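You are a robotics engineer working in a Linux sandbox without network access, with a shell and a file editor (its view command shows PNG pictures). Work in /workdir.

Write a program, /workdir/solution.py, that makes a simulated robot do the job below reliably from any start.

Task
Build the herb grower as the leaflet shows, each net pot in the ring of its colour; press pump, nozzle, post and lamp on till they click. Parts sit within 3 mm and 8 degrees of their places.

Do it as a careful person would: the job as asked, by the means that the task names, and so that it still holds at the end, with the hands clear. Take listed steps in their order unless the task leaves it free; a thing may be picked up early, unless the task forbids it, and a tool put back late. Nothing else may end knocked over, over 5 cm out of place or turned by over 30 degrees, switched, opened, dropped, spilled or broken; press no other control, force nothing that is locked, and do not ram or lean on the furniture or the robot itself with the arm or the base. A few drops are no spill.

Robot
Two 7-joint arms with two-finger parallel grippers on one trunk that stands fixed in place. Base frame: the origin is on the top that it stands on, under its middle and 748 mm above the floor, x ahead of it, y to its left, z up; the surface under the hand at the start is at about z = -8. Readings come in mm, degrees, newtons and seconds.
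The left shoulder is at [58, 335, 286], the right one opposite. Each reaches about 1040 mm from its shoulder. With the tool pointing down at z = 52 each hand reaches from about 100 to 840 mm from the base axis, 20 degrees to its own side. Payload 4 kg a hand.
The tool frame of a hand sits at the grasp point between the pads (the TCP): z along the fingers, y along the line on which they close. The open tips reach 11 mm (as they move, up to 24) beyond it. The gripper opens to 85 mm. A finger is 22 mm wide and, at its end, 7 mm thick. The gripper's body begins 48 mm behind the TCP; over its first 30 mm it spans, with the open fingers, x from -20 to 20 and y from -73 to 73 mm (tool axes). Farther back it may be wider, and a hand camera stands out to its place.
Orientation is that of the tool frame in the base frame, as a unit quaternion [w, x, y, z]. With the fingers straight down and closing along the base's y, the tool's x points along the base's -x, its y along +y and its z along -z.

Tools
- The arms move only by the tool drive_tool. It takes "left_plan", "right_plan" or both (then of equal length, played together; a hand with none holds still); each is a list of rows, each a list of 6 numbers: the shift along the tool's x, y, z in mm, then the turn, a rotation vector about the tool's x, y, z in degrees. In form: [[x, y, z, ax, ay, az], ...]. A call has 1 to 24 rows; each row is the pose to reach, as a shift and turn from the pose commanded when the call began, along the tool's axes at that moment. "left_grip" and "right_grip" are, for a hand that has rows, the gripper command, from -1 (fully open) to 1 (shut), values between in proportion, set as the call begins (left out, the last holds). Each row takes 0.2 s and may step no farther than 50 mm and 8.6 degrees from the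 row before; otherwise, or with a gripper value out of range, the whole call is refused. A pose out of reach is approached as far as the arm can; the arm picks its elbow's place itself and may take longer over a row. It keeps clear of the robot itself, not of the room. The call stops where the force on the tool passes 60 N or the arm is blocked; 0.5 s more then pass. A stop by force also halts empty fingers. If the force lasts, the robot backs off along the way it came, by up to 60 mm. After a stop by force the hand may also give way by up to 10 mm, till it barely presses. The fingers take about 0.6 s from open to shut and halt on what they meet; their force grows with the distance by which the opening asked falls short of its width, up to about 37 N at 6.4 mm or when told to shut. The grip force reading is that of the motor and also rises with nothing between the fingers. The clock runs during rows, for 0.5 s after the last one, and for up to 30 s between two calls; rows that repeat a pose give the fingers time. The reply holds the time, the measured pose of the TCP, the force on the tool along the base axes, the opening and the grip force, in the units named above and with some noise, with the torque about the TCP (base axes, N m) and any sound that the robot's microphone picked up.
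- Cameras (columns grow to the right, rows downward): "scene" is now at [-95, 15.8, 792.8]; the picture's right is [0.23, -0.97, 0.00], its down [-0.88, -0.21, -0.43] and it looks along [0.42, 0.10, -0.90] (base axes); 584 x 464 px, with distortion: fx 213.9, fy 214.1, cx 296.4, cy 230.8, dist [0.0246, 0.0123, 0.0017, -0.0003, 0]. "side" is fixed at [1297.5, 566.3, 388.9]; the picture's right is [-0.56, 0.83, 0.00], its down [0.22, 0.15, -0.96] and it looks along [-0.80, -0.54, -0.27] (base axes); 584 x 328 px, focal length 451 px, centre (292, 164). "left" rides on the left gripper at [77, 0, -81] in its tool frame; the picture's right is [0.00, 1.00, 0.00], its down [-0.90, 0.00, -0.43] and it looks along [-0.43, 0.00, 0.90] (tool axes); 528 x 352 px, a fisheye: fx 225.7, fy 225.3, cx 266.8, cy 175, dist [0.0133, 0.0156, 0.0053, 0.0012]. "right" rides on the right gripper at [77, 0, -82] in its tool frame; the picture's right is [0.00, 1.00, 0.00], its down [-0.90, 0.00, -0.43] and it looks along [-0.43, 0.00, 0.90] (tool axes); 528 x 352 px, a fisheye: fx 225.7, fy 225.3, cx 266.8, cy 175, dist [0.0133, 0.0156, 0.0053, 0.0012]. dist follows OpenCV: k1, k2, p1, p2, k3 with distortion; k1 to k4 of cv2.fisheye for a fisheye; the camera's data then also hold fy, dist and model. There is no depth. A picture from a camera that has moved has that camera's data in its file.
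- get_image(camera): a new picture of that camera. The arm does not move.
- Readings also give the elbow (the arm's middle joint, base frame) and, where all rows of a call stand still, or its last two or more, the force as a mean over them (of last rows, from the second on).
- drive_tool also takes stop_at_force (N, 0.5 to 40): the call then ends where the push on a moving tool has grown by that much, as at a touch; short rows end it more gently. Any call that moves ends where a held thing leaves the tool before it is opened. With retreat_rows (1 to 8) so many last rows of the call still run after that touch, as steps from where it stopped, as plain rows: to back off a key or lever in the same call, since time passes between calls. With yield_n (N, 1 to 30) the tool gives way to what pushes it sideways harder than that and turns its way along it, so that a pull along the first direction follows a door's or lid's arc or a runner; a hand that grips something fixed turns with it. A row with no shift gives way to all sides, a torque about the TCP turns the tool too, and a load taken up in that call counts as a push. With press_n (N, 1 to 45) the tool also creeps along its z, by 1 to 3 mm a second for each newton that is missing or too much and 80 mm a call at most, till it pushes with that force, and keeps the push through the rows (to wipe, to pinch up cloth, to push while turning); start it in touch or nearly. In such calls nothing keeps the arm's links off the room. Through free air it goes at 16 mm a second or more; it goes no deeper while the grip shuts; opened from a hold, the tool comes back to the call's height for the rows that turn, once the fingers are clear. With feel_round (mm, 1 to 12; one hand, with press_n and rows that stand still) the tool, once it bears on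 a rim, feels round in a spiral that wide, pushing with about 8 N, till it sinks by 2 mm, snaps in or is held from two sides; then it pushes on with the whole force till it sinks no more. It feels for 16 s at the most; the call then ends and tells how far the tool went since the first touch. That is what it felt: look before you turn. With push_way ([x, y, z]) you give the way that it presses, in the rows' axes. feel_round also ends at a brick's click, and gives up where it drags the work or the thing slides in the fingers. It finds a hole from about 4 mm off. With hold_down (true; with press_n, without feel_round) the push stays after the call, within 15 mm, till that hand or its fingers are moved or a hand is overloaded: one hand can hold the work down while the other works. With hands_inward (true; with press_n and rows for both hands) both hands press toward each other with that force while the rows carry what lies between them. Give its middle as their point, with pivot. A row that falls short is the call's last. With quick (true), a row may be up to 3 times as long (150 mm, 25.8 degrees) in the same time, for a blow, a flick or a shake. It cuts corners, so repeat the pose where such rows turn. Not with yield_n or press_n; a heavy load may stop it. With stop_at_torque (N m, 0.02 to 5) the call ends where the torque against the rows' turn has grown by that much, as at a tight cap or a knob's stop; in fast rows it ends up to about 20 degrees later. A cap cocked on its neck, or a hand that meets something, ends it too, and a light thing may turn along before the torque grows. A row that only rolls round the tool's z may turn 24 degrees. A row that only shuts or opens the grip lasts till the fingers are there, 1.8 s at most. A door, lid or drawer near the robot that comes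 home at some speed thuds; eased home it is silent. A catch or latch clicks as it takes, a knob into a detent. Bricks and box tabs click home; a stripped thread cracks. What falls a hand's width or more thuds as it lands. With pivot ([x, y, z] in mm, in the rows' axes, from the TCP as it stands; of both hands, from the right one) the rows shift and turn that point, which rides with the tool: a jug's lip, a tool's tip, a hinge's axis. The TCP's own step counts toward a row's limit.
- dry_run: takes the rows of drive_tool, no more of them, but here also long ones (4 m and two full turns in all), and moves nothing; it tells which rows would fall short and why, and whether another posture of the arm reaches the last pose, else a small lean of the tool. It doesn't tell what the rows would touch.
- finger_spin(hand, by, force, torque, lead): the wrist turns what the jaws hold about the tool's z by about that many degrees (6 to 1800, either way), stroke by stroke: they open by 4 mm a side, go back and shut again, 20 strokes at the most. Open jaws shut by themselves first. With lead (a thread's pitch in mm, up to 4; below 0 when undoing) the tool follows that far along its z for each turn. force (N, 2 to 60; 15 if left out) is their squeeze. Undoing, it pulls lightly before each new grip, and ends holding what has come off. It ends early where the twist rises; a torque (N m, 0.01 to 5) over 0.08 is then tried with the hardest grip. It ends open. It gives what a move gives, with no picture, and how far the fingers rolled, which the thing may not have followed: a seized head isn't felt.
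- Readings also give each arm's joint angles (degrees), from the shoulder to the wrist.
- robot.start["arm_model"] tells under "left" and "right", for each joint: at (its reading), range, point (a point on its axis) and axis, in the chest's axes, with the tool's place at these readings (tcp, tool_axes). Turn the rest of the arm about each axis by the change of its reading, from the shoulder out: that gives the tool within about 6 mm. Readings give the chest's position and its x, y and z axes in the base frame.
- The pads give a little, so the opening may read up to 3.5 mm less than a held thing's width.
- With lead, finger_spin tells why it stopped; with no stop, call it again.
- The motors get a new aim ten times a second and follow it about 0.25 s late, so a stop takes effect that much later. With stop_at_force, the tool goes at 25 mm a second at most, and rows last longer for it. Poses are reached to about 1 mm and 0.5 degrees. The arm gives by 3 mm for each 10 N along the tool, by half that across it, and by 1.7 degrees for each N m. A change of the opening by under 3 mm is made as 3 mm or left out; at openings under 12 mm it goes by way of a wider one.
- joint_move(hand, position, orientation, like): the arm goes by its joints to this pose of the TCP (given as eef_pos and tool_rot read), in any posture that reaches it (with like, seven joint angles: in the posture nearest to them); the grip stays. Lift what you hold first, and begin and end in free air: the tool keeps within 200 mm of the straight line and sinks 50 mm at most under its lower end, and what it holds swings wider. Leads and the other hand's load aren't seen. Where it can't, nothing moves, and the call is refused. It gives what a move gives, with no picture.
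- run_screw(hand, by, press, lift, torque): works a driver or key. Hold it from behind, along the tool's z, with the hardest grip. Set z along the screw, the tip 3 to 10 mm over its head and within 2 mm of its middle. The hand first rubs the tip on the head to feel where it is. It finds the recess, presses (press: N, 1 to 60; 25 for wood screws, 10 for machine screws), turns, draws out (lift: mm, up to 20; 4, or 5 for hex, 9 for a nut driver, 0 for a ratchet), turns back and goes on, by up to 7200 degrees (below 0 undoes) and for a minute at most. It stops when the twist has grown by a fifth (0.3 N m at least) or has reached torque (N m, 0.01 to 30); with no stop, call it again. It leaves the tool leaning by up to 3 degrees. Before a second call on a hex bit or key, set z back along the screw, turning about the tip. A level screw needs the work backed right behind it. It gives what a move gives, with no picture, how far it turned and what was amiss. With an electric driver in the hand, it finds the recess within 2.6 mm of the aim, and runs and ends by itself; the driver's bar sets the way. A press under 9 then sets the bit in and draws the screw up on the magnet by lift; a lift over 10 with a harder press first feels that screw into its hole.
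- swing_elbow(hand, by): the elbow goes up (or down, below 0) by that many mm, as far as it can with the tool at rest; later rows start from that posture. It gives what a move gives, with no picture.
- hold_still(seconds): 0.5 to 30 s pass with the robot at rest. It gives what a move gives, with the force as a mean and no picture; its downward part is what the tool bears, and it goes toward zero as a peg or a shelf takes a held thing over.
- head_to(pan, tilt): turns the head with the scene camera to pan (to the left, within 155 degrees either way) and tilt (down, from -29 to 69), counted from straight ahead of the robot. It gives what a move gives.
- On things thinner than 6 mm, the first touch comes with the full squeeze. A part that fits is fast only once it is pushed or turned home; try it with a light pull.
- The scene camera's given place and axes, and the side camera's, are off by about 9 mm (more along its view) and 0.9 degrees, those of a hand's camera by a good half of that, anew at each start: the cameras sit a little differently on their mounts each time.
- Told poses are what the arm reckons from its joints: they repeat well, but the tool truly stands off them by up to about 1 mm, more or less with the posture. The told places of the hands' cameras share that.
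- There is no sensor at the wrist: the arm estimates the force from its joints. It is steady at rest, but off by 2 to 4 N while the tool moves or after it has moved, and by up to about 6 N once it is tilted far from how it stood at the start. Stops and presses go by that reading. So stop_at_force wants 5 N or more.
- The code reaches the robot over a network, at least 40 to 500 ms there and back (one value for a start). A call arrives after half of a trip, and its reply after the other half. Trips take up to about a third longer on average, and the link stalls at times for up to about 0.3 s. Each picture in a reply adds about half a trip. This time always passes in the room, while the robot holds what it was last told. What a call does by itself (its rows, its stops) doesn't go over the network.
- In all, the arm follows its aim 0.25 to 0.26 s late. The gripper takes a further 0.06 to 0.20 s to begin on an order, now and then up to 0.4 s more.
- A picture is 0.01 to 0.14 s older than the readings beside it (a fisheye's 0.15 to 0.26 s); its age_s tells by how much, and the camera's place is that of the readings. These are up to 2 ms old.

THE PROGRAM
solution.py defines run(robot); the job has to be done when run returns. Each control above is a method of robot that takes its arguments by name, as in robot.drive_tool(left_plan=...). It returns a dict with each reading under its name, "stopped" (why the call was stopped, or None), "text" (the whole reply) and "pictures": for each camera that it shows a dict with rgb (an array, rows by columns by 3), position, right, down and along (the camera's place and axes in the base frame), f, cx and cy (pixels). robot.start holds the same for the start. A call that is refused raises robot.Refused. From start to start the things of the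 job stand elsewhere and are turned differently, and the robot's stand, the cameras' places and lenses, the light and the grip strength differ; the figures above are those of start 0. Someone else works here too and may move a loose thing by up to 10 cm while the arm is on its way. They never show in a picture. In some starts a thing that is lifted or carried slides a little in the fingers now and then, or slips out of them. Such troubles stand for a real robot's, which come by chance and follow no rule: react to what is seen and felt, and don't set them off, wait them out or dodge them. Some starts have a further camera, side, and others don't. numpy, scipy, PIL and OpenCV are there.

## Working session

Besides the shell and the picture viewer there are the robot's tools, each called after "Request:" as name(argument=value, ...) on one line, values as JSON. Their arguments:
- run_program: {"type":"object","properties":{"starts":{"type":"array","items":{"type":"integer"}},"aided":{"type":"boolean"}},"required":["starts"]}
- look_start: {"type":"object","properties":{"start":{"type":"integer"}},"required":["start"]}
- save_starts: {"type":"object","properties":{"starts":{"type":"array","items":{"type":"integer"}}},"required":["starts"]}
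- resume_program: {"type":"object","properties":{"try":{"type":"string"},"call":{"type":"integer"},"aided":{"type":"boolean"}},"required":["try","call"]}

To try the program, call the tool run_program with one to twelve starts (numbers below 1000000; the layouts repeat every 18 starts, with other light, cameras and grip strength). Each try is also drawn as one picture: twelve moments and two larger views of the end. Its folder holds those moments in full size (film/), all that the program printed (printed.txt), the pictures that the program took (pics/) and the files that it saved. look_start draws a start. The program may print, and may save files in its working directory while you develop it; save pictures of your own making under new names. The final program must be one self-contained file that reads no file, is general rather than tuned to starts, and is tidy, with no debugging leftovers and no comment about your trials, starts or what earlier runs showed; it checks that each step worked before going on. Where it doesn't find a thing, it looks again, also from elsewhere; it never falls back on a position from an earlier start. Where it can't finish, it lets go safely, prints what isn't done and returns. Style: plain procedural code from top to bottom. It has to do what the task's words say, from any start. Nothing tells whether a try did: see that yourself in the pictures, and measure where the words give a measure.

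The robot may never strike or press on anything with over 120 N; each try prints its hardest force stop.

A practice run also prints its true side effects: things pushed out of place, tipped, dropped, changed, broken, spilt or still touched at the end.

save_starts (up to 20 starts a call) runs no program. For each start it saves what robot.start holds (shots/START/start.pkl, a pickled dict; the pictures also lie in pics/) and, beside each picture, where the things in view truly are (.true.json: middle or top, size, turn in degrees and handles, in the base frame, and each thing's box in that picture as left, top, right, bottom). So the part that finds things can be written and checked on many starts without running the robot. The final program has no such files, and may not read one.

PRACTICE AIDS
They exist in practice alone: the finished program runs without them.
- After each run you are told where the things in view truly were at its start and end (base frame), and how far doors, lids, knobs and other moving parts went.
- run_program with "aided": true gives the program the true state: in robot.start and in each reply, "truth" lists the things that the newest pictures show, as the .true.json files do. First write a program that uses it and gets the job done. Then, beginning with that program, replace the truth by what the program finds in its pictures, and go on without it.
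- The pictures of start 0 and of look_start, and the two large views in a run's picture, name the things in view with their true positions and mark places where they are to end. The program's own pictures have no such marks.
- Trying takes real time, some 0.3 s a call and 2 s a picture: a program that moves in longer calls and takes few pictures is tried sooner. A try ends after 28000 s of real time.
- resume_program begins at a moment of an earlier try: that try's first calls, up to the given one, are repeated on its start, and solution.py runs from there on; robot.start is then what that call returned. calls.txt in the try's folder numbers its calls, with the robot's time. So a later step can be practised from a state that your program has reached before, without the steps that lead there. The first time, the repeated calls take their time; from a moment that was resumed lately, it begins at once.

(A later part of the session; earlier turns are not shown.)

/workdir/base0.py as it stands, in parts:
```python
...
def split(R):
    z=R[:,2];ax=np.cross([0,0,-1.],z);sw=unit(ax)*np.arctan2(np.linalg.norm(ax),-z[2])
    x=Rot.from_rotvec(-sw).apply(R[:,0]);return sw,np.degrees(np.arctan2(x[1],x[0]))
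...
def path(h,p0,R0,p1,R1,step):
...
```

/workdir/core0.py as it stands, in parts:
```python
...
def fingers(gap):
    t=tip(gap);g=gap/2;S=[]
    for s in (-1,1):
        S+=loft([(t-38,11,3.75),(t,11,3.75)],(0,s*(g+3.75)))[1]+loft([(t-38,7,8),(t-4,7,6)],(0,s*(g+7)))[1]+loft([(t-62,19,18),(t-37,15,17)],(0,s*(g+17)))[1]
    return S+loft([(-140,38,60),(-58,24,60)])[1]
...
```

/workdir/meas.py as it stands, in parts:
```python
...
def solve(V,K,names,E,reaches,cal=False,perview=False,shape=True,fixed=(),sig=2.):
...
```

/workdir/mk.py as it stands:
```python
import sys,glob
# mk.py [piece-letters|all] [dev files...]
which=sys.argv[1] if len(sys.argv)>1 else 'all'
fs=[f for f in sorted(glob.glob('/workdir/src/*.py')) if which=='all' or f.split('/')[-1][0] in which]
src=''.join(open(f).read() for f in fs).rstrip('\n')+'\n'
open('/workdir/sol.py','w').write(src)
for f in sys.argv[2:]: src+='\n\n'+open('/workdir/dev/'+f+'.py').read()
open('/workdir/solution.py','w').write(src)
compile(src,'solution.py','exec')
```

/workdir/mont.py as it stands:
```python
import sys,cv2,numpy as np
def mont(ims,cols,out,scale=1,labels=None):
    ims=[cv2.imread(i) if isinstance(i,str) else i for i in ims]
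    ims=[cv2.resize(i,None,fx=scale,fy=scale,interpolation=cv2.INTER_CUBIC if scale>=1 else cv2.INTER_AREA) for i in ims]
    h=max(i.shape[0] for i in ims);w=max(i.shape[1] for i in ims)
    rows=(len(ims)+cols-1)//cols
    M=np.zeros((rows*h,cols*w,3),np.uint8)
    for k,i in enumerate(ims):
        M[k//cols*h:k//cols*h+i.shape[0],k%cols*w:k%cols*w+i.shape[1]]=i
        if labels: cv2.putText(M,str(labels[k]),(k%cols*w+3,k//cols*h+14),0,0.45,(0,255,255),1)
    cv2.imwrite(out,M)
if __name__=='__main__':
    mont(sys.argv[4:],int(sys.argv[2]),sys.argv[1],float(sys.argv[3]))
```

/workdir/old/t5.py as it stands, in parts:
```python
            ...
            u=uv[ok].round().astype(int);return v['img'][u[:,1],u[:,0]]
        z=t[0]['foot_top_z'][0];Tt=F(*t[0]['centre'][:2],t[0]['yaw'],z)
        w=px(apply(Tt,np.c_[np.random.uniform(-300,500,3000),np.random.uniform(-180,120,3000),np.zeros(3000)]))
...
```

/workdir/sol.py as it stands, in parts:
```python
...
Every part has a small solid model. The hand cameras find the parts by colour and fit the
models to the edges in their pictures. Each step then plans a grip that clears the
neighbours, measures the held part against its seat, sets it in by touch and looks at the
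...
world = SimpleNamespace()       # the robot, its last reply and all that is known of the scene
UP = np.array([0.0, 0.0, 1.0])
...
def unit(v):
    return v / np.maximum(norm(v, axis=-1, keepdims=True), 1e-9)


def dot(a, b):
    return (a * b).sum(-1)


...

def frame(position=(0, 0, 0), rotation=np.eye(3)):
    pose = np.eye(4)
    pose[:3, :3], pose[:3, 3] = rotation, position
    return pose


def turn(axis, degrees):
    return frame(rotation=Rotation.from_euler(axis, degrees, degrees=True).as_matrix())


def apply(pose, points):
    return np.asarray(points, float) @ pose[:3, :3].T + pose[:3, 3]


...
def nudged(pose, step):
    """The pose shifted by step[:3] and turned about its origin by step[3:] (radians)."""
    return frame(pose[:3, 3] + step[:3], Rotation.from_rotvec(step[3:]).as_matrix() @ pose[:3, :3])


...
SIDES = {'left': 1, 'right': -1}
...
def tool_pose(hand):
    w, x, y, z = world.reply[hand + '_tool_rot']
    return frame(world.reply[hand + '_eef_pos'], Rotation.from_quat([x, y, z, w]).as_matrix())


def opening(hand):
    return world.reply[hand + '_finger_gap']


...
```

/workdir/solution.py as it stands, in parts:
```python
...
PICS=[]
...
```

View /workdir/v/a.png

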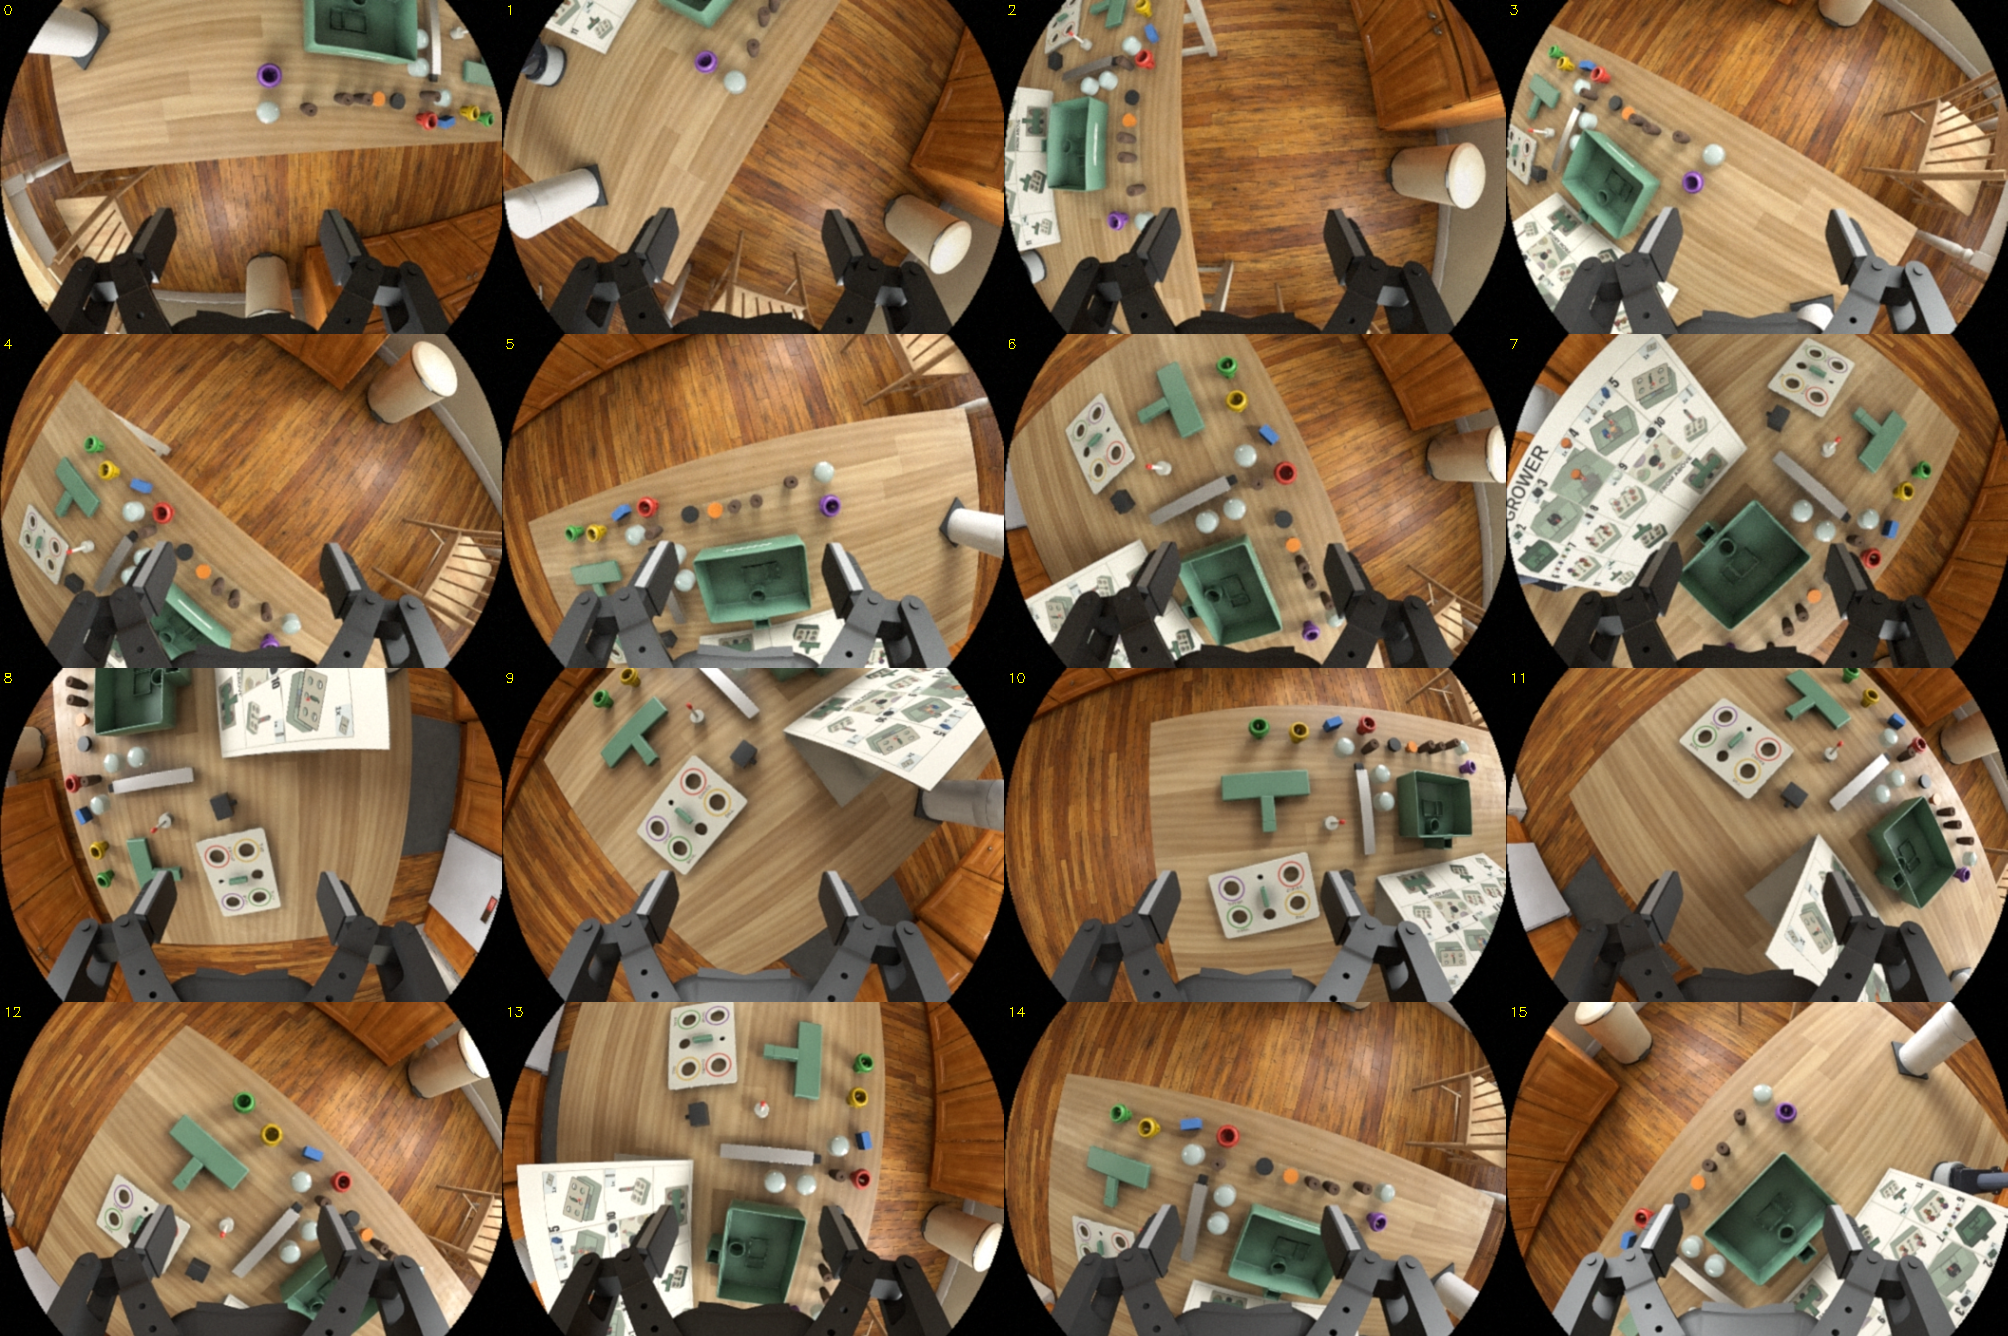

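```bash
cd /workdir
cat > src/b_models.py <<'E'
# ---------------------------------------------------------------- models of the parts

def outline(level, at):
    """The corners of a level: (z, radius), (z, half x, half y) or these and a shift in y."""
    if len(level) == 2:
        turns = np.arange(24) * np.pi / 12
        corners = 1.005 * level[1] * np.c_[np.cos(turns), np.sin(turns)]
    else:
        corners = np.array([[1, -1], [1, 1], [-1, 1], [-1, -1]]) * level[1:3] + (0, sum(level[3:]))
    return np.c_[corners + at, np.full(len(corners), level[0])]


def body(colour, levels, at=(0, 0), rims=None, sides=True):
    """A stack of convex slices. Its edges are the rims of the levels and the upright sides."""
    corners = np.array([outline(level, at) for level in levels])
    following = np.roll(corners, -1, 1)
    along = following - corners
    normals = unit(np.cross(along[:-1] + along[1:], np.diff(corners, axis=0)))
    lid = np.broadcast_to(UP, corners[:1].shape)
    faces = np.r_[-lid, normals, lid]
    edges = np.stack([corners, following, faces[:-1], faces[1:]], 2)
    edges = edges if rims is None else edges[list(rims)]
    if sides:
        edges = np.r_[edges, np.stack([corners[:-1], corners[1:], np.roll(normals, 1, 1), normals], 2)]
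    solids = [np.r_[np.c_[n, dot(n, c)], [[0, 0, -1, -low[0]], [0, 0, 1, high[0]]]]
              for n, c, low, high in zip(normals, corners, levels, levels[1:]) if high[0] > low[0]]
    middles = (corners + following) / 2
    hubs = np.broadcast_to(middles.mean(1, keepdims=True), middles.shape)
    middles = np.r_[hubs[:1], middles, hubs[-1:]]
    skin = np.stack([(middles[:-1] + middles[1:]) / 2, faces], 2)
    return SimpleNamespace(colour=colour, edges=edges.reshape(-1, 4, 3), solids=solids, line=0,
                           skin=skin.reshape(-1, 2, 3), corners=corners.reshape(-1, 3))


def mark(colour, level, at=(0, 0), line=0):
    """A flat outline that faces up: a step in colour, or a bright (1) or dark (-1) line."""
    corners = outline(level, at)
    up = np.broadcast_to(UP, corners.shape)
    return SimpleNamespace(colour=colour, solids=[], line=line, corners=corners,
                           edges=np.stack([corners, np.roll(corners, -1, 0), up, up / 2], 1),
                           skin=np.stack([corners, up], 1))


def shape(pieces, spacing=2, luma=1.0):
    """Joins pieces to a model. luma is how much brightness counts beside hue at its edges."""
    edges = np.concatenate([piece.edges for piece in pieces])
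    counts = np.maximum(1, np.round(norm(edges[:, 1] - edges[:, 0], axis=1) / spacing)).astype(int)
    along = np.concatenate([(np.arange(count) + 0.5) / count for count in counts])[:, None]
    start, end, left, right = np.moveaxis(np.repeat(edges, counts, 0), 1, 0)
    lines = np.concatenate([[piece.line] * len(piece.edges) for piece in pieces])
    corners = np.concatenate([piece.corners for piece in pieces])
    centre = (corners.min(0) + corners.max(0)) / 2
    colours = dict.fromkeys(piece.colour for piece in pieces if piece.colour)
    return SimpleNamespace(
        points=start + (end - start) * along, tangents=unit(end - start), left=left, right=right,
        sharp=dot(left, right) < 0.6, line=np.repeat(lines, counts), luma=luma,
        solids=[solid for piece in pieces for solid in piece.solids],
        skins={c: np.concatenate([p.skin for p in pieces if p.colour == c]) for c in colours},
        corners=corners, centre=centre, radius=norm(corners - centre, axis=1).max())


RINGS = {'purple': (-60, 35), 'red': (60, 35), 'green': (-60, -27), 'yellow': (60, -27)}
FLOAT_AT, FILTER_AT, CAP_AT, POST_AT = (0, 44), (-37.5, 0), (0, -36), (0, 85)
FLOOR, DECK_TOP = 3, 71

SHAPES = {
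    'leaflet': shape([body('white', [(2, 210, 1), (259, 210, 1, 148)]),
                      body(None, [(0, 200, 95, 100), (250, 200, 20, 170)], rims=(), sides=False)], 10),
    'tank': shape([body('teal', [(0, 100, 70), (FLOOR, 100, 70)], rims=(), sides=False),
                   body('teal', [(0, 16.5, 14), (61.5, 16.5, 14)], POST_AT),
                   mark(None, (24.4, 16), FLOAT_AT, 1), mark(None, (11.3, 23, 18), line=1),
                   mark(None, (61.5, 14.8, 11.9), POST_AT, 1)]
                  + [body('teal', [(0, x, y), (68, x, y)], (s * (100 - x), s * (70 - y)), sides=False)
                     for x, y in ((100, 1.5), (1.5, 70)) for s in (-1, 1)], 4, 0),
    'deck': shape([body('white', [(8, 100, 70), (11, 100, 70)], rims=(1,), sides=False),
                   body('teal', [(11, 5, 19.5), (27, 5, 19.5)], (0, 6.4)),
                   mark(None, (11, 5.5), FLOAT_AT), mark(None, (11, 12.7), CAP_AT)]
                  + [mark(None, (11, 15.7), at) for at in RINGS.values()]
                  + [mark(None, (11, 24.4), at, -1) for at in RINGS.values()], 4),
    'lamp': shape([body('teal', [(0, 85, 25), (14.4, 85, 25)], (0, -82)),
                   body('teal', [(6.6, 12, 24), (21.1, 12, 24)], (0, -33.5)),
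                   body('teal', [(0, 12.2, 9.6), (22.4, 12.2, 9.6)])], 3, 0.3),
    'post': shape([body('metal', [(0, 13, 10), (177, 13, 10)]),
                   body('dark', [(177, 9, 6), (193.6, 9, 6)])], 3),
    'pump': shape([body('dark', [(0, 21, 16), (30.6, 21, 16)]), body('dark', [(30.6, 4.5), (43, 4.5)])]),
    'filter': shape([body('blue', [(0, 9, 17), (32, 9, 17)])]),
    'nozzle': shape([body('orange', [(0, 9.1), (14.8, 9.1), (14.8, 14), (22.6, 14)])]),
    'cap': shape([body('dark', [(0, 11.5), (7.9, 12), (7.9, 17), (19.5, 17)])]),
    'float': shape([body('white', [(0, 12), (3, 13.4), (21.6, 13.4), (21.6, 3.1), (66, 3.1)]),
                    body('red', [(66, 4), (80, 4)])]),
    'pellet': shape([body('brown', [(0, 8.5), (24, 11.4), (50.7, 11.3)])]),
    'dome': shape([body('white', [(0, 21.1), (19.4, 21), (26.1, 19.5), (31, 12.3)], rims=(1, 2, 3))], 2, 0.5),
    **{colour + ' pot': shape([body(colour, [(0, 12), (31.6, 15.3), (31.6, 20.9), (34.7, 20.9),
                                             (34.7, 17.3), (42.4, 17.3), (43.8, 16.1)]),
                               mark(None, (43.8, 13.1))]) for colour in RINGS}}


def tip_reach(gap):
    """How far the finger tips stand beyond the TCP at this opening."""
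    return np.sqrt(57.5 ** 2 - (gap / 2 - 5.7) ** 2) - 33.1


def hand_boxes(gap):
    """The hand as boxes in the tool frame: the ranges of x, y and z. The pads come first."""
    g, t = gap / 2, tip_reach(gap)
    finger = [(11, g, g + 7.5, t - 38, t), (7, g + 7.5, g + 12.5, t - 40, t - 6),
              (19.5, g, g + 14, t - 62, t - 38), (13.5, g, g + 32, t - 62, t - 44)]
    boxes = [[(-x, x), sorted((s * near, s * far)), (back, front)]
             for x, near, far, back, front in finger for s in (-1, 1)]
    return boxes + [[(-20, 20), (-56 - g / 2.5, 56 + g / 2.5), (-100, -52)],
                    [(-45, 45), (-45, 45), (-150, -72)], [(35, 102), (-25, 25), (-125, -68)],
                    [(-62, 55), (-55, 55), (-360, -135)]]


def boxes_shape(boxes):
    return shape([body(None, [(level, np.ptp(x) / 2, np.ptp(y) / 2) for level in z], (np.mean(x), np.mean(y)))
                  for x, y, z in boxes])


def entry(solids, starts, ends, grow=0.0):
    """The share of each line from start to end at which it enters a solid; inf if it doesn't."""
    first = np.full(len(ends), np.inf)
    for planes in solids:
        outside = starts @ planes[:, :3].T - planes[:, 3] - grow
        nearing = (starts - ends) @ planes[:, :3].T + 1e-9
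        crossing = outside / nearing
        enters = np.where(nearing > 0, crossing, 0).max(1, initial=0)
        leaves = np.where(nearing < 0, crossing, 1).min(1, initial=1)
        first = np.where(enters < leaves, np.minimum(first, enters), first)
    return first


def tops(model, pose, places):
    """The height of the model's top over each place (x, y); -inf beside it."""
    starts, ends = [apply(inv(pose), np.c_[places, np.full(len(places), z)]) for z in (500, -500)]
    return 500 - 1000 * entry(model.solids, starts, ends)


def middle(thing):
    return apply(thing.pose, SHAPES[thing.kind].centre)


E
cat > src/d_edges.py <<'E'
# ---------------------------------------------------------------- pictures and model fitting

WOOD = np.array([165.0, 133.0, 100.0])      # pictures are balanced so that the table has this colour
COLOURS = {     # hue, saturation and value after balancing
    'teal': ((85, 180), (0.11, 0.55), (10, 400)), 'green': ((80, 140), (0.36, 2), (25, 400)),
    'blue': ((195, 240), (0.3, 2), (25, 400)), 'purple': ((255, 320), (0.25, 2), (20, 400)),
    'red': ((-20, 13), (0.4, 2), (30, 400)), 'yellow': ((38, 62), (0.55, 2), (40, 400)),
    'orange': ((16, 33), (0.56, 2), (110, 400)), 'brown': ((5, 29), (0.2, 0.68), (20, 118)),
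    'dark': ((-99, 400), (-1, 0.24), (-99, 105)), 'white': ((-99, 400), (-1, 0.22), (105, 400)),
    'metal': ((-99, 400), (-1, 0.25), (75, 400))}


def make_view(hand, picture, tool, gap):
    axes = Rotation.from_matrix(np.array([picture[k] for k in ('right', 'down', 'along')]).T)
    return SimpleNamespace(
        hand=hand, rgb=np.asarray(picture['rgb'], np.float32), tool=tool, gap=gap, colours={},
        told=frame(picture['position'], axes.as_matrix()), fingers=boxes_shape(hand_boxes(gap)[:9]),
        focal=np.array([picture['f'], picture['fy']]), dist=np.r_[1, picture['dist']][::-1],
        centre=np.array([picture['cx'], picture['cy']]))


def take_view(hand):
    picture = world.robot.get_image(camera=hand)['pictures'][hand]
    return make_view(hand, picture, tool_pose(hand), opening(hand))


def camera(view):
    return view.told @ world.mount[view.hand]


def project(view, points):
    local = apply(inv(camera(view)), points)
    aside = np.hypot(local[..., :1], local[..., 1:2]) + 1e-9
    off_axis = np.arctan2(aside, local[..., 2:])
    return local[..., :2] * (off_axis * np.polyval(view.dist, off_axis ** 2) / aside) * view.focal + view.centre


def in_picture(view, pixels):
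    inside = ((pixels > 5) & (pixels < np.array(view.rgb.shape[1::-1]) - 6)).all(-1)
    return inside & (norm(pixels - view.centre, axis=-1) < 1.09 * view.focal[0])


def sample(image, pixels, method=cv2.INTER_LINEAR):
    return cv2.remap(image, np.asarray(pixels, np.float32), None, method)


def unhidden(view, points, others):
    """Which points the camera sees past its own fingers and the other things."""
    eye = camera(view)[:3, 3]
    seen = in_picture(view, project(view, points))
    rays = unit(points - eye)
    for model, pose in [(view.fingers, view.tool)] + [(SHAPES[o.kind], o.pose) for o in others]:
        toward = apply(pose, model.centre) - eye
        near = seen & (toward @ toward - (rays @ toward) ** 2 < (model.radius + 2) ** 2)
        if near.any():
            back = inv(pose)
            seen[near] = np.isinf(entry(model.solids, apply(back, eye), apply(back, points[near]), 1.2))
    return seen


def visible_edges(model, pose, view, others):
    """The numbers of the edge points that show in the view. others=None: nothing hides them."""
    eye = apply(inv(pose), camera(view)[:3, 3])
    toward = unit(eye - model.points)
    left, right = dot(toward, model.left), dot(toward, model.right)
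    crease = model.sharp & (np.minimum(left, right) > 0.08) & ((model.luma > 0) | (model.line != 0))
    index = np.flatnonzero((left * right < 0) | crease)
    beyond = np.where((model.luma == 0) & (model.line[index] == 0), 200, 0)[:, None]
    index = index[np.isinf(entry(model.solids, eye, model.points[index] - beyond * toward[index], -0.1))]
    return index if others is None else index[unhidden(view, apply(pose, model.points[index]), others)]


def find_edges(model, pose, view, index, reach):
    """Looks across each edge point, up to reach pixels far, for the edge in the picture."""
    points = apply(pose, model.points[index])
    pixels = project(view, points + np.r_[np.zeros((1, 3)), 0.1 * np.eye(3)][:, None])
    slopes = 10 * (pixels[1:] - pixels[0])
    along = unit(np.einsum('jni,nj->ni', slopes, model.tangents[index] @ pose[:3, :3].T))
    across = along[:, ::-1] * (1, -1)
    steps = np.arange(-reach - 2.5, reach + 2.6, 0.5)
    spots = pixels[0][:, None] + steps[:, None] * across[:, None]
    rgb = sum(sample(view.rgb, spots + k * along[:, None], cv2.INTER_CUBIC) for k in (-0.7, 0.7)) / 2
    change = (rgb[:, 5:-3] - rgb[:, 3:-5]) / 2 + (rgb[:, 6:-2] - rgb[:, 2:-6]) / 4
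    if model.luma:
        strength = norm(change - (1 - model.luma) * change.mean(2, keepdims=True), axis=2) / model.luma ** 0.5
    else:
        strength = 2.5 * abs(change[..., 1] - change[..., 0])
    grey = rgb.sum(2)
    ridge = (2 * grey[:, 4:-4] + grey[:, 3:-5] + grey[:, 5:-3]
             - grey[:, :-8] - grey[:, 1:-7] - grey[:, 8:] - grey[:, 7:-1]) / 8
    line = model.line[index, None]
    strength = np.where(line, line * ridge, strength).clip(0)
    before, at, after, steps = strength[:, :-2], strength[:, 1:-1], strength[:, 2:], steps[5:-5]
    merit = ((at >= before) & (at > after)) * np.sqrt(at) * np.exp(-0.85 * (steps / reach) ** 2)
    best = np.arange(len(index)), merit.argmax(1)
    before, at, after, found = before[best], at[best], after[best], merit[best] > 0
    offset = steps[best[1]] + 0.25 * (before - after) / np.minimum(before - 2 * at + after, -1e-6)
    gain = np.einsum('ni,jni->nj', across, slopes)
    outward = np.sign(dot(gain, (model.left + model.right)[index] @ pose[:3, :3].T))
    return SimpleNamespace(points=points, gain=gain, offset=offset * found,
                           weight=found * at ** 2 / (at ** 2 + 10 ** 2),
                           swell=outward * (norm(model.right[index], axis=1) > 0.9))


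def trusted(edges, reach):
    return edges.weight / (1 + (edges.offset / (0.3 * reach)) ** 2) ** 2


def fit(kind, pose, views, others, spread, reaches=(4, 3, 2, 2), axes=np.eye(3)):
    """Moves the pose till the model's edges lie on those in the views.

    spread tells how far it may be off along and about the axes, in mm and degrees.
    """
    model = SHAPES[kind]
    hub = frame(model.centre)
    prior = np.diag(np.r_[spread[:3], np.radians(spread[3:]), 0.3].clip(1e-5) ** -2.0)
    indices = [visible_edges(model, pose, view, others) for view in views]
    total = np.zeros(7)
    for reach in reaches:
        matrix, vector = prior.copy(), -prior @ total
        for view, index in zip(views, indices):
            if len(index) > 4:
                edges = find_edges(model, pose, view, index, reach)
                turning = np.cross(edges.points - apply(pose, model.centre), edges.gain)
                rows = np.c_[edges.gain @ axes, turning @ axes, edges.swell]
                weighted = rows.T * trusted(edges, reach) * 3
                matrix, vector = matrix + weighted @ rows, vector + weighted @ (edges.offset - total[6] * edges.swell)
        step = np.linalg.solve(matrix, vector)
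        total += step
        pose = nudged(pose @ hub, np.r_[axes @ step[:3], axes @ step[3:6]]) @ inv(hub)
    return pose


def calibrate(views, things, reaches):
    """Fits the cameras' mounts, the table's height and the things on it to all views at once."""
    sights = []
    for view in views:
        pads = SimpleNamespace(pose=view.tool)
        model = boxes_shape(hand_boxes(view.gap)[:2])
        sights.append((view, None, pads, model, visible_edges(model, view.tool, view, None)))
        for number, thing in enumerate(things):
            model = SHAPES[thing.kind]
            sights.append((view, number, thing, model, visible_edges(model, thing.pose, view, besides(thing))))
    spread = np.r_[np.tile([4, 4, 4, 0.01, 0.01, 0.01], 2), 20, np.tile([20, 20, 0.1], len(things))]
    total = np.zeros(len(spread))
    for reach in reaches:
        matrix, vector = np.diag(spread ** -2.0), -total / spread ** 2
        for view, number, thing, model, index in sights:
            if len(index) < 8:
                continue
            edges, eye = find_edges(model, thing.pose, view, index, reach), camera(view)
            columns = np.arange(6) + 6 * list(SIDES).index(view.hand)
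            rows = -np.c_[edges.gain @ eye[:3, :3], np.cross(edges.points - eye[:3, 3], edges.gain) @ eye[:3, :3]]
            if number is not None:
                columns = np.r_[columns, 13 + 3 * number + np.arange(2), 12, 15 + 3 * number]
                rows = np.c_[rows, edges.gain, np.cross(edges.points - thing.pose[:3, 3], edges.gain)[:, 2]]
            weighted = rows.T * trusted(edges, reach) * (0.3 if number is None else 1)
            matrix[np.ix_(columns, columns)] += weighted @ rows
            vector[columns] += weighted @ edges.offset
        step = np.linalg.solve(matrix, vector)
        total += step
        for hand, change in zip(SIDES, step[:12].reshape(2, 6)):
            world.mount[hand] = world.mount[hand] @ nudged(frame(), change)
        world.table += step[12]
        for thing, (x, y, yaw) in zip(things, step[13:].reshape(-1, 3)):
            thing.pose = nudged(thing.pose, np.array([x, y, step[12], 0, 0, yaw]))


def besides(*things):
    """All things whose place is known, but for these."""
    return [t for t in world.things if t.pose is not None and not any(t is other for other in things)]


E
cat > off.py <<'E'
import sys,os,glob,json,pickle,time,subprocess
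os.environ['OMP_NUM_THREADS']=os.environ['OPENBLAS_NUM_THREADS']='1'
src=''.join(open(f).read() for f in sorted(glob.glob('/workdir/src/*.py')))
if not os.path.exists('/workdir/lib.py') or open('/workdir/lib.py').read()!=src: open('/workdir/lib.py','w').write(src)
import lib
from lib import *
from mont import mont
cv2.setNumThreads(1)
np.set_printoptions(suppress=True,precision=2,linewidth=200)
NS=SimpleNamespace
NAME={'herb grower tank':'tank','filter block':'filter','level float':'float','planting deck':'deck','peat pellet':'pellet','seedling dome':'dome'}
SURV={int(f.split('start')[1].split('/')[0]):f for f in glob.glob('/workdir/runs/00[89]_*/mypics.pkl')}
def truth(s):
    out={}
    for f in glob.glob(f'/workdir/shots/{s}/pics/*.true.json'):
        for t in json.load(open(f))['things']:
            k=NAME.get(t['name'],t['name'].replace(' net',''))
            T=frame((*t['centre'][:2],t['foot_top_z'][0]))@turn('z',t['yaw'])
            if k=='tank':T=T@frame((0,-14,0))
            out[k,tuple(t['centre'])]=NS(kind=k,pose=T,placed=False)
    return list(out.values())
def reset():
    world.mount={h:frame() for h in SIDES};world.table=-4.;world.things=[]
def load(s):
    reset();P=pickle.load(open(SURV[s],'rb'))[0]
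    return [make_view(p['hand'],p,p['tool'],p['gap']) for p in P]
def yaw(T): return np.degrees(np.arctan2(T[1,0],T[0,0]))
def six(T): return np.r_[T[:3,3],Rotation.from_matrix(T[:3,:3]).as_rotvec(degrees=True)]
def draw(v,items,box=None,scale=2,others=True):
    uvs=[]
    for it in items:
        m,T=(SHAPES[it.kind],it.pose) if hasattr(it,'kind') else it
        uvs.append(project(v,apply(T,m.points[visible_edges(m,T,v,[o for o in items if o is not it and hasattr(o,'kind')] if hasattr(it,'kind') else None)])))
    if box is None: box=(0,0,528,352)
    if isinstance(box,int):
        a=uvs[0] if len(uvs[0]) else np.array([[264,176]]);c=(a.min(0)+a.max(0))/2;r=np.ptp(a,axis=0).max()/2+box;box=np.r_[c-r,c+r].astype(int).clip(0)
    x0,y0,x1,y1=box;im=v.rgb[y0:y1,x0:x1,::-1].clip(0,255).astype(np.uint8)
    if scale>20: scale=scale/max(im.shape[:2])
    im=cv2.resize(im,None,fx=scale,fy=scale,interpolation=cv2.INTER_CUBIC)
    for uv in uvs:
        for u in (uv-[x0,y0]+.5)*scale-.5: cv2.circle(im,tuple((u*16).astype(int)),8 if scale<3 else 13,(255,0,255),-1,cv2.LINE_AA,4)
    return im
E
cat > t1.py <<'E'
from off import *
R={}
for s in sorted(SURV):
    V=load(s);t0=time.time();world.things=truth(s);tz=world.things[0].pose[2,3];T0=[t.pose.copy() for t in world.things]
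    for t in world.things:t.pose[2,3]=world.table
    calibrate(V,[],[12,8,5,3]);m0=[six(world.mount[h]) for h in SIDES]
    calibrate(V,world.things,[8,6,4,3]);calibrate(V,world.things,[2,2,2])
    d=np.array([t.pose[:2,3]-T[:2,3] for t,T in zip(world.things,T0)])
    print(s,'tz %.1f %.1f'%(tz,world.table-tz),d.mean(0),d.std(0),six(world.mount['left']),six(world.mount['right']),'%.1fs'%(time.time()-t0))
    R[s]=(dict(world.mount),world.table,world.things)
pickle.dump(R,open('data/cal.pkl','wb'))
E
python t1.py
```

```text
1 tz -8.0 -0.8 [-0.67 -0.11] [0.5  0.43] [0.55 0.89 3.3  0.24 0.1  0.11] [ 1.77 -0.3  -1.27  0.16  0.28 -0.47] 1.6s
2 tz -4.0 0.6 [ 0.36 -0.32] [0.35 0.38] [-0.13 -0.23  6.27 -0.05 -0.09  0.19] [ 2.19  1.43 -6.06  0.23 -0.26 -0.37] 1.5s
3 tz -3.0 0.2 [ 0.36 -0.78] [0.37 0.33] [ 2.2   3.02  1.49  0.18 -0.15  0.5 ] [ 0.19 -1.61 -0.18 -0.6  -0.1   0.65] 1.5s
4 tz 0.0 -5.6 [-0.43  0.46] [0.4  0.48] [-0.11  1.42 -6.64  0.03 -0.21 -0.  ] [ 0.76  0.35 -2.1  -0.54  0.66 -0.43] 1.5s
5 tz -4.0 -0.7 [-0.55  1.06] [0.58 0.52] [ 0.47 -0.19 -2.48 -0.25 -0.02  0.23] [ 1.74  2.42 -2.13  1.53 -1.31  0.97] 1.5s
6 tz -2.0 -0.1 [-0.23  0.32] [0.27 0.6 ] [ 0.7   0.58  3.19 -0.22  0.37 -0.04] [ 1.18  1.65 -0.13 -0.01 -0.34 -0.11] 1.6s
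7 tz -4.0 -0.1 [-0.4   0.83] [0.39 0.33] [-0.21  0.02 -2.77 -0.21  0.46 -0.4 ] [-0.88 -0.29 -1.04  0.52  0.17 -0.05] 1.5s
8 tz -2.0 -0.3 [-0.37 -0.64] [0.45 0.46] [-1.48  0.26  2.99 -0.44  0.07  0.24] [ 1.88  2.07 -1.51 -0.1   0.32  0.12] 1.5s
10 tz -8.0 0.1 [-0.09 -0.12] [0.6  0.49] [ 1.29 -0.95 -1.6  -0.17 -0.04 -0.47] [ 0.18  0.35 -1.71 -0.02  0.11  0.22] 1.5s
11 tz 0.0 -2.3 [0.06 1.19] [0.98 1.59] [ 1.8   0.32  0.75  0.24 -0.31 -0.44] [ 2.26 -1.78  0.36 -0.06 -0.64 -0.07] 1.5s
12 tz -8.0 0.5 [ 0.28 -0.45] [0.69 0.66] [ 4.13 -1.39  0.93 -0.3  -1.4  -0.02] [-0.16  0.99 -3.3   0.06  0.86 -0.04] 1.5s
13 tz -1.0 0.2 [0.1  0.01] [0.47 0.41] [-1.04 -1.49 -2.19 -0.81  0.63 -0.02] [ 1.21  0.32  3.2   0.39  0.46 -0.03] 1.5s
14 tz -10.0 4.7 [-0.53  0.06] [0.54 0.62] [ 0.13 -2.77 -1.33 -0.49 -0.15  0.02] [-2.06 -0.02  2.15  0.26  1.03 -1.12] 1.6s
15 tz 0.0 1.3 [-0.11  0.35] [0.77 0.61] [-0.37  1.66 -0.01  1.15  0.74 -0.47] [ 1.28 -1.91 -1.17  0.61  0.06  0.25] 1.5s
16 tz 0.0 -2.4 [ 0.32 -0.59] [0.76 1.02] [ 0.51 -0.2  -3.83  1.17 -0.12  0.29] [-0.56 -1.89  0.13 -0.44 -0.39  0.13] 1.5s
17 tz -2.0 -1.3 [-0.62  0.42] [1.01 0.82] [-1.55  2.39 -2.81  0.91  1.18 -0.61] [ 1.37 -1.51  0.92 -0.39 -0.17 -0.32] 1.5s
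```

```bash
cd /workdir && cat > t2.py <<'E'
from off import *
R=pickle.load(open('data/cal.pkl','rb'));ims=[];lab=[]
for s,h in [(4,'left'),(4,'right'),(14,'left'),(14,'right'),(6,'left'),(13,'right')]:
    V=load(s);world.mount=R[s][0];Vh=[v for v in V if v.hand==h];v=Vh[0]
    v.rgb=np.median([v.rgb for v in Vh],0)**.7*255**.3
    ims.append(draw(v,[(boxes_shape(hand_boxes(v.gap)[:2]),v.tool)],(130,200,410,290),7));lab.append((s,h,[v.gap for v in Vh]))
mont(ims,2,'v/a.png',.5,lab)
E
python t2.py
```

```text
(no output)
```

View /workdir/v/a.png

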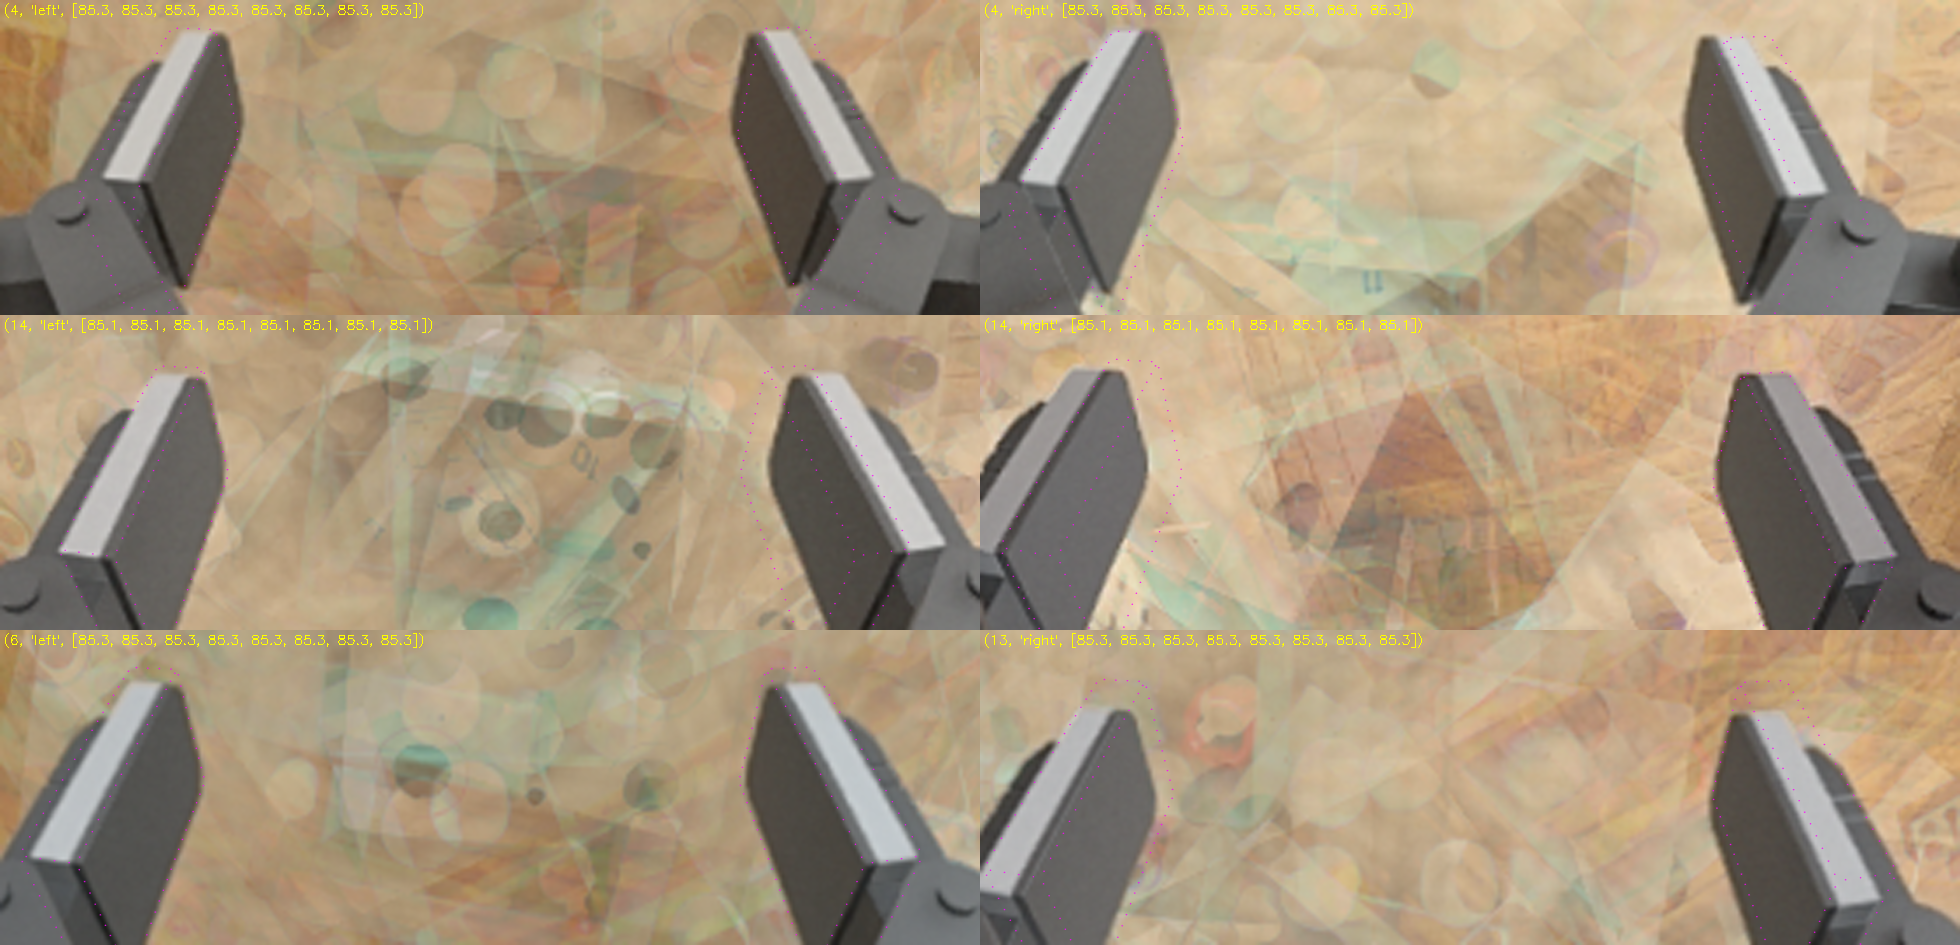

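```bash
cd /workdir && cat > ed.py <<'E'
import glob
def rep(a,b,n=1):
    hit=[f for f in glob.glob('/workdir/src/*.py') if a in open(f).read()]
    assert len(hit)==1,(hit,a[:60]);s=open(hit[0]).read();assert n==0 or s.count(a)==n,(s.count(a),a[:60]);open(hit[0],'w').write(s.replace(a,b))
def fn(name,new):
    import re
    hit=[f for f in glob.glob('/workdir/src/*.py') if '\ndef %s('%name in open(f).read()];assert len(hit)==1,(name,hit)
    s=open(hit[0]).read();i=s.index('\ndef %s('%name)+1;j=s.find('\n\n\n',i);j=len(s) if j<0 else j+3
    open(hit[0],'w').write(s[:i]+(new.strip('\n')+'\n\n\n' if new.strip() else '')+s[j:])
E
python - <<'E'
from ed import *
rep('''def shape(pieces, spacing=2, luma=1.0):
    """Joins pieces to a model. luma is how much brightness counts beside hue at its edges."""''','''def shape(pieces, spacing=2, luma=1.0, tint=None):
    """Joins pieces to a model.

    luma is how much brightness counts beside hue at its edges. With tint, only its outline
    is used, where that mix of red, green and blue drops.
    """''')
rep("luma=luma,","luma=luma, tint=tint,")
rep("for s in (-1, 1)], 4, 0),","for s in (-1, 1)], 4, tint=(-2.5, 2.5, 0)),")
fn('boxes_shape','''
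def fingers_shape(gap):
    return shape([body(None, [(level, np.ptp(x) / 2, np.ptp(y) / 2) for level in z],
                       (np.mean(x), np.mean(y)), rims=(1,) if number < 2 else (), sides=number < 2)
                  for number, (x, y, z) in enumerate(hand_boxes(gap)[:9])], tint=(-1, 0, 1))
''')
rep("boxes_shape(hand_boxes(gap)[:9])","fingers_shape(gap)")
rep('''    crease = model.sharp & (np.minimum(left, right) > 0.08) & ((model.luma > 0) | (model.line != 0))
    index = np.flatnonzero((left * right < 0) | crease)
    beyond = np.where((model.luma == 0) & (model.line[index] == 0), 200, 0)[:, None]
    index = index[np.isinf(entry(model.solids, eye, model.points[index] - beyond * toward[index], -0.1))]
''','''    outer = (model.line == 0) & (model.tint is not None)
    index = np.flatnonzero((left * right < 0) | (model.sharp & ~outer & (np.minimum(left, right) > 0.08)))
    ends = (model.points - 200 * outer[:, None] * toward)[index]
    index = index[np.isinf(entry(model.solids, eye, ends, -0.1))]
''')
rep('''    if model.luma:
''','''    if model.tint is None:
''')
rep("2.5 * abs(change[..., 1] - change[..., 0])","-outward[:, None] * (change @ model.tint)")
g='''    gain = np.einsum('ni,jni->nj', across, slopes)
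    outward = np.sign(dot(gain, (model.left + model.right)[index] @ pose[:3, :3].T))
'''
rep(g,'');rep("    steps = np.arange(-reach - 2.5",g+"    steps = np.arange(-reach - 2.5")
rep('''        model = boxes_shape(hand_boxes(view.gap)[:2])
        sights.append((view, None, pads, model, visible_edges(model, view.tool, view, None)))''','''        sights.append((view, None, pads, view.fingers, visible_edges(view.fingers, view.tool, view, None)))''')
E
cat > t1.py <<'E'
from off import *
R={};D=[]
for s in sorted(SURV):
    V=load(s);t0=time.time();world.things=truth(s);tz=world.things[0].pose[2,3];T0=[t.pose.copy() for t in world.things]
    for t in world.things:t.pose[2,3]=world.table
    calibrate(V,[],[16,12,8,5,3]);m0=[six(world.mount[h]) for h in SIDES]
    calibrate(V,world.things,[8,6,4,3]);calibrate(V,world.things,[2,2,2])
    d=np.array([t.pose[:2,3]-T[:2,3] for t,T in zip(world.things,T0)])
    R[s]=pickle.loads(pickle.dumps((dict(world.mount),world.table,world.things)))
    z1=world.table;vs=[V[8],V[0]];a=[apply(inv(camera(v))@v.tool,[0,0,10]) for v in vs]
    for v in V:v.fingers.left=v.fingers.left*0
    calibrate(V,world.things,[2,2,2,2,2,2])
    e=[apply(inv(v.tool)@camera(v),x)-[0,0,10] for v,x in zip(vs,a)];D+=e
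    print(s,'f%.0f tz %.0f %.1f %.1f'%(V[0].focal[0],tz,z1-tz,world.table-tz),d.mean(0),d.std(0),six(R[s][0]['left']).round(1),*e)
print(np.mean(D,0),np.std(D,0))
pickle.dump(R,open('data/cal.pkl','wb'))
E
python t1.py; sed -i 's/boxes_shape(hand_boxes(v.gap)\[:2\])/v.fingers/; s/(130,200,410,290),7/(130,200,410,290),3.5/; s/,\.5,lab/,1,lab/' t2.py; python t2.py
```

```text
1 f226 tz -8 -2.2 -2.2 [-0.41 -0.04] [0.4  0.34] [ 4.9  0.9 -2.8  0.   0.4 -0.2] [-0.31 -0.16 -0.35] [-0.25  0.22 -0.02]
2 f226 tz -4 -0.9 -1.3 [ 0.57 -0.33] [0.31 0.41] [ 0.1 -0.5  8.2 -0.  -0.2  0.2] [-0.28  0.22  0.31] [-0.33  0.27  0.49]
3 f226 tz -3 -0.3 -0.1 [ 0.41 -0.79] [0.39 0.38] [ 2.3  3.   2.3  0.2 -0.2  0.5] [-0.09  0.27 -0.17] [-0.34  0.49  0.15]
4 f226 tz 0 -0.5 -0.3 [-0.74  0.28] [0.43 0.28] [  0.1   2.7 -11.6   0.1  -0.2  -0. ] [-0.27  0.27 -0.32] [ 0.01  0.24 -0.14]
5 f226 tz -4 -1.8 -2.0 [-0.7   1.02] [0.39 0.28] [ 0.6 -0.3 -1.5 -0.2 -0.   0.3] [-0.54  0.46  0.11] [-0.2   0.17  0.26]
6 f226 tz -2 -0.8 -0.1 [-0.38  0.47] [0.27 0.42] [ 0.9  0.9  4.  -0.2  0.3 -0. ] [-0.31  0.4  -0.76] [-0.16  0.25 -0.42]
7 f226 tz -4 -0.0 0.7 [-0.46  0.78] [0.44 0.28] [ 0.2 -0.1 -2.9 -0.3  0.4 -0.4] [ 0.05 -0.03 -0.7 ] [ 0.16  0.15 -0.62]
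8 f226 tz -2 -0.9 0.7 [-0.34 -0.81] [0.35 0.37] [ 2.5  3.1  8.  -0.1 -0.6  0.4] [ 0.17  0.73 -1.18] [-0.32  0.52 -1.05]
10 f226 tz -8 0.0 0.5 [-0.89  0.01] [0.44 0.34] [ 2.4  2.8 -8.8  0.3  0.3  0.1] [ 0.05  0.21 -0.56] [ 0.    0.2  -0.71]
11 f226 tz 0 -3.3 -3.5 [0.14 0.3 ] [0.71 1.23] [ 5.5 -0.3 -2.5 -0.3  0.2 -0.3] [-0.82  1.38  0.57] [-0.32  0.02  0.73]
12 f226 tz -8 0.3 1.2 [ 0.17 -0.35] [0.36 0.4 ] [ 6.  -3.7 -4.7 -0.2  0.2 -0.2] [-0.63 -0.41 -2.75] [-0.04  0.16 -0.7 ]
13 f226 tz -1 1.0 1.7 [ 0.02 -0.39] [0.4  0.47] [ 3.3  3.9 -1.  -0.3 -0.   0.3] [ 0.01  0.46 -0.72] [ 0.11 -0.28  0.05]
14 f226 tz -10 -2.4 -2.7 [-0.6  -0.16] [0.49 0.44] [-2.1  0.4  5.9  0.   0.2  0.1] [-0.26  0.13  0.23] [-0.45  0.24  0.23]
15 f226 tz 0 -0.6 0.0 [ 0.18 -0.09] [0.41 0.39] [ 1.9 -4.5  1.7  0.5  0.5 -0.3] [-0.09  0.28 -0.41] [ 0.52  0.01 -0.01]
16 f226 tz 0 0.0 0.5 [ 0.25 -0.19] [0.39 0.48] [ 0.2 -2.6 -7.8 -0.1 -0.1 -0.2] [-0.11  0.38 -0.63] [-0.23  0.36 -0.14]
17 f226 tz -2 -0.3 0.2 [1.1  1.29] [0.32 0.54] [ 1.1  1.3 -1.8 -0.1  0.2  0. ] [-0.09  0.25 -0.55] [ 0.12  0.15 -0.22]
[-0.16  0.25 -0.31] [0.26 0.3  0.64]
```

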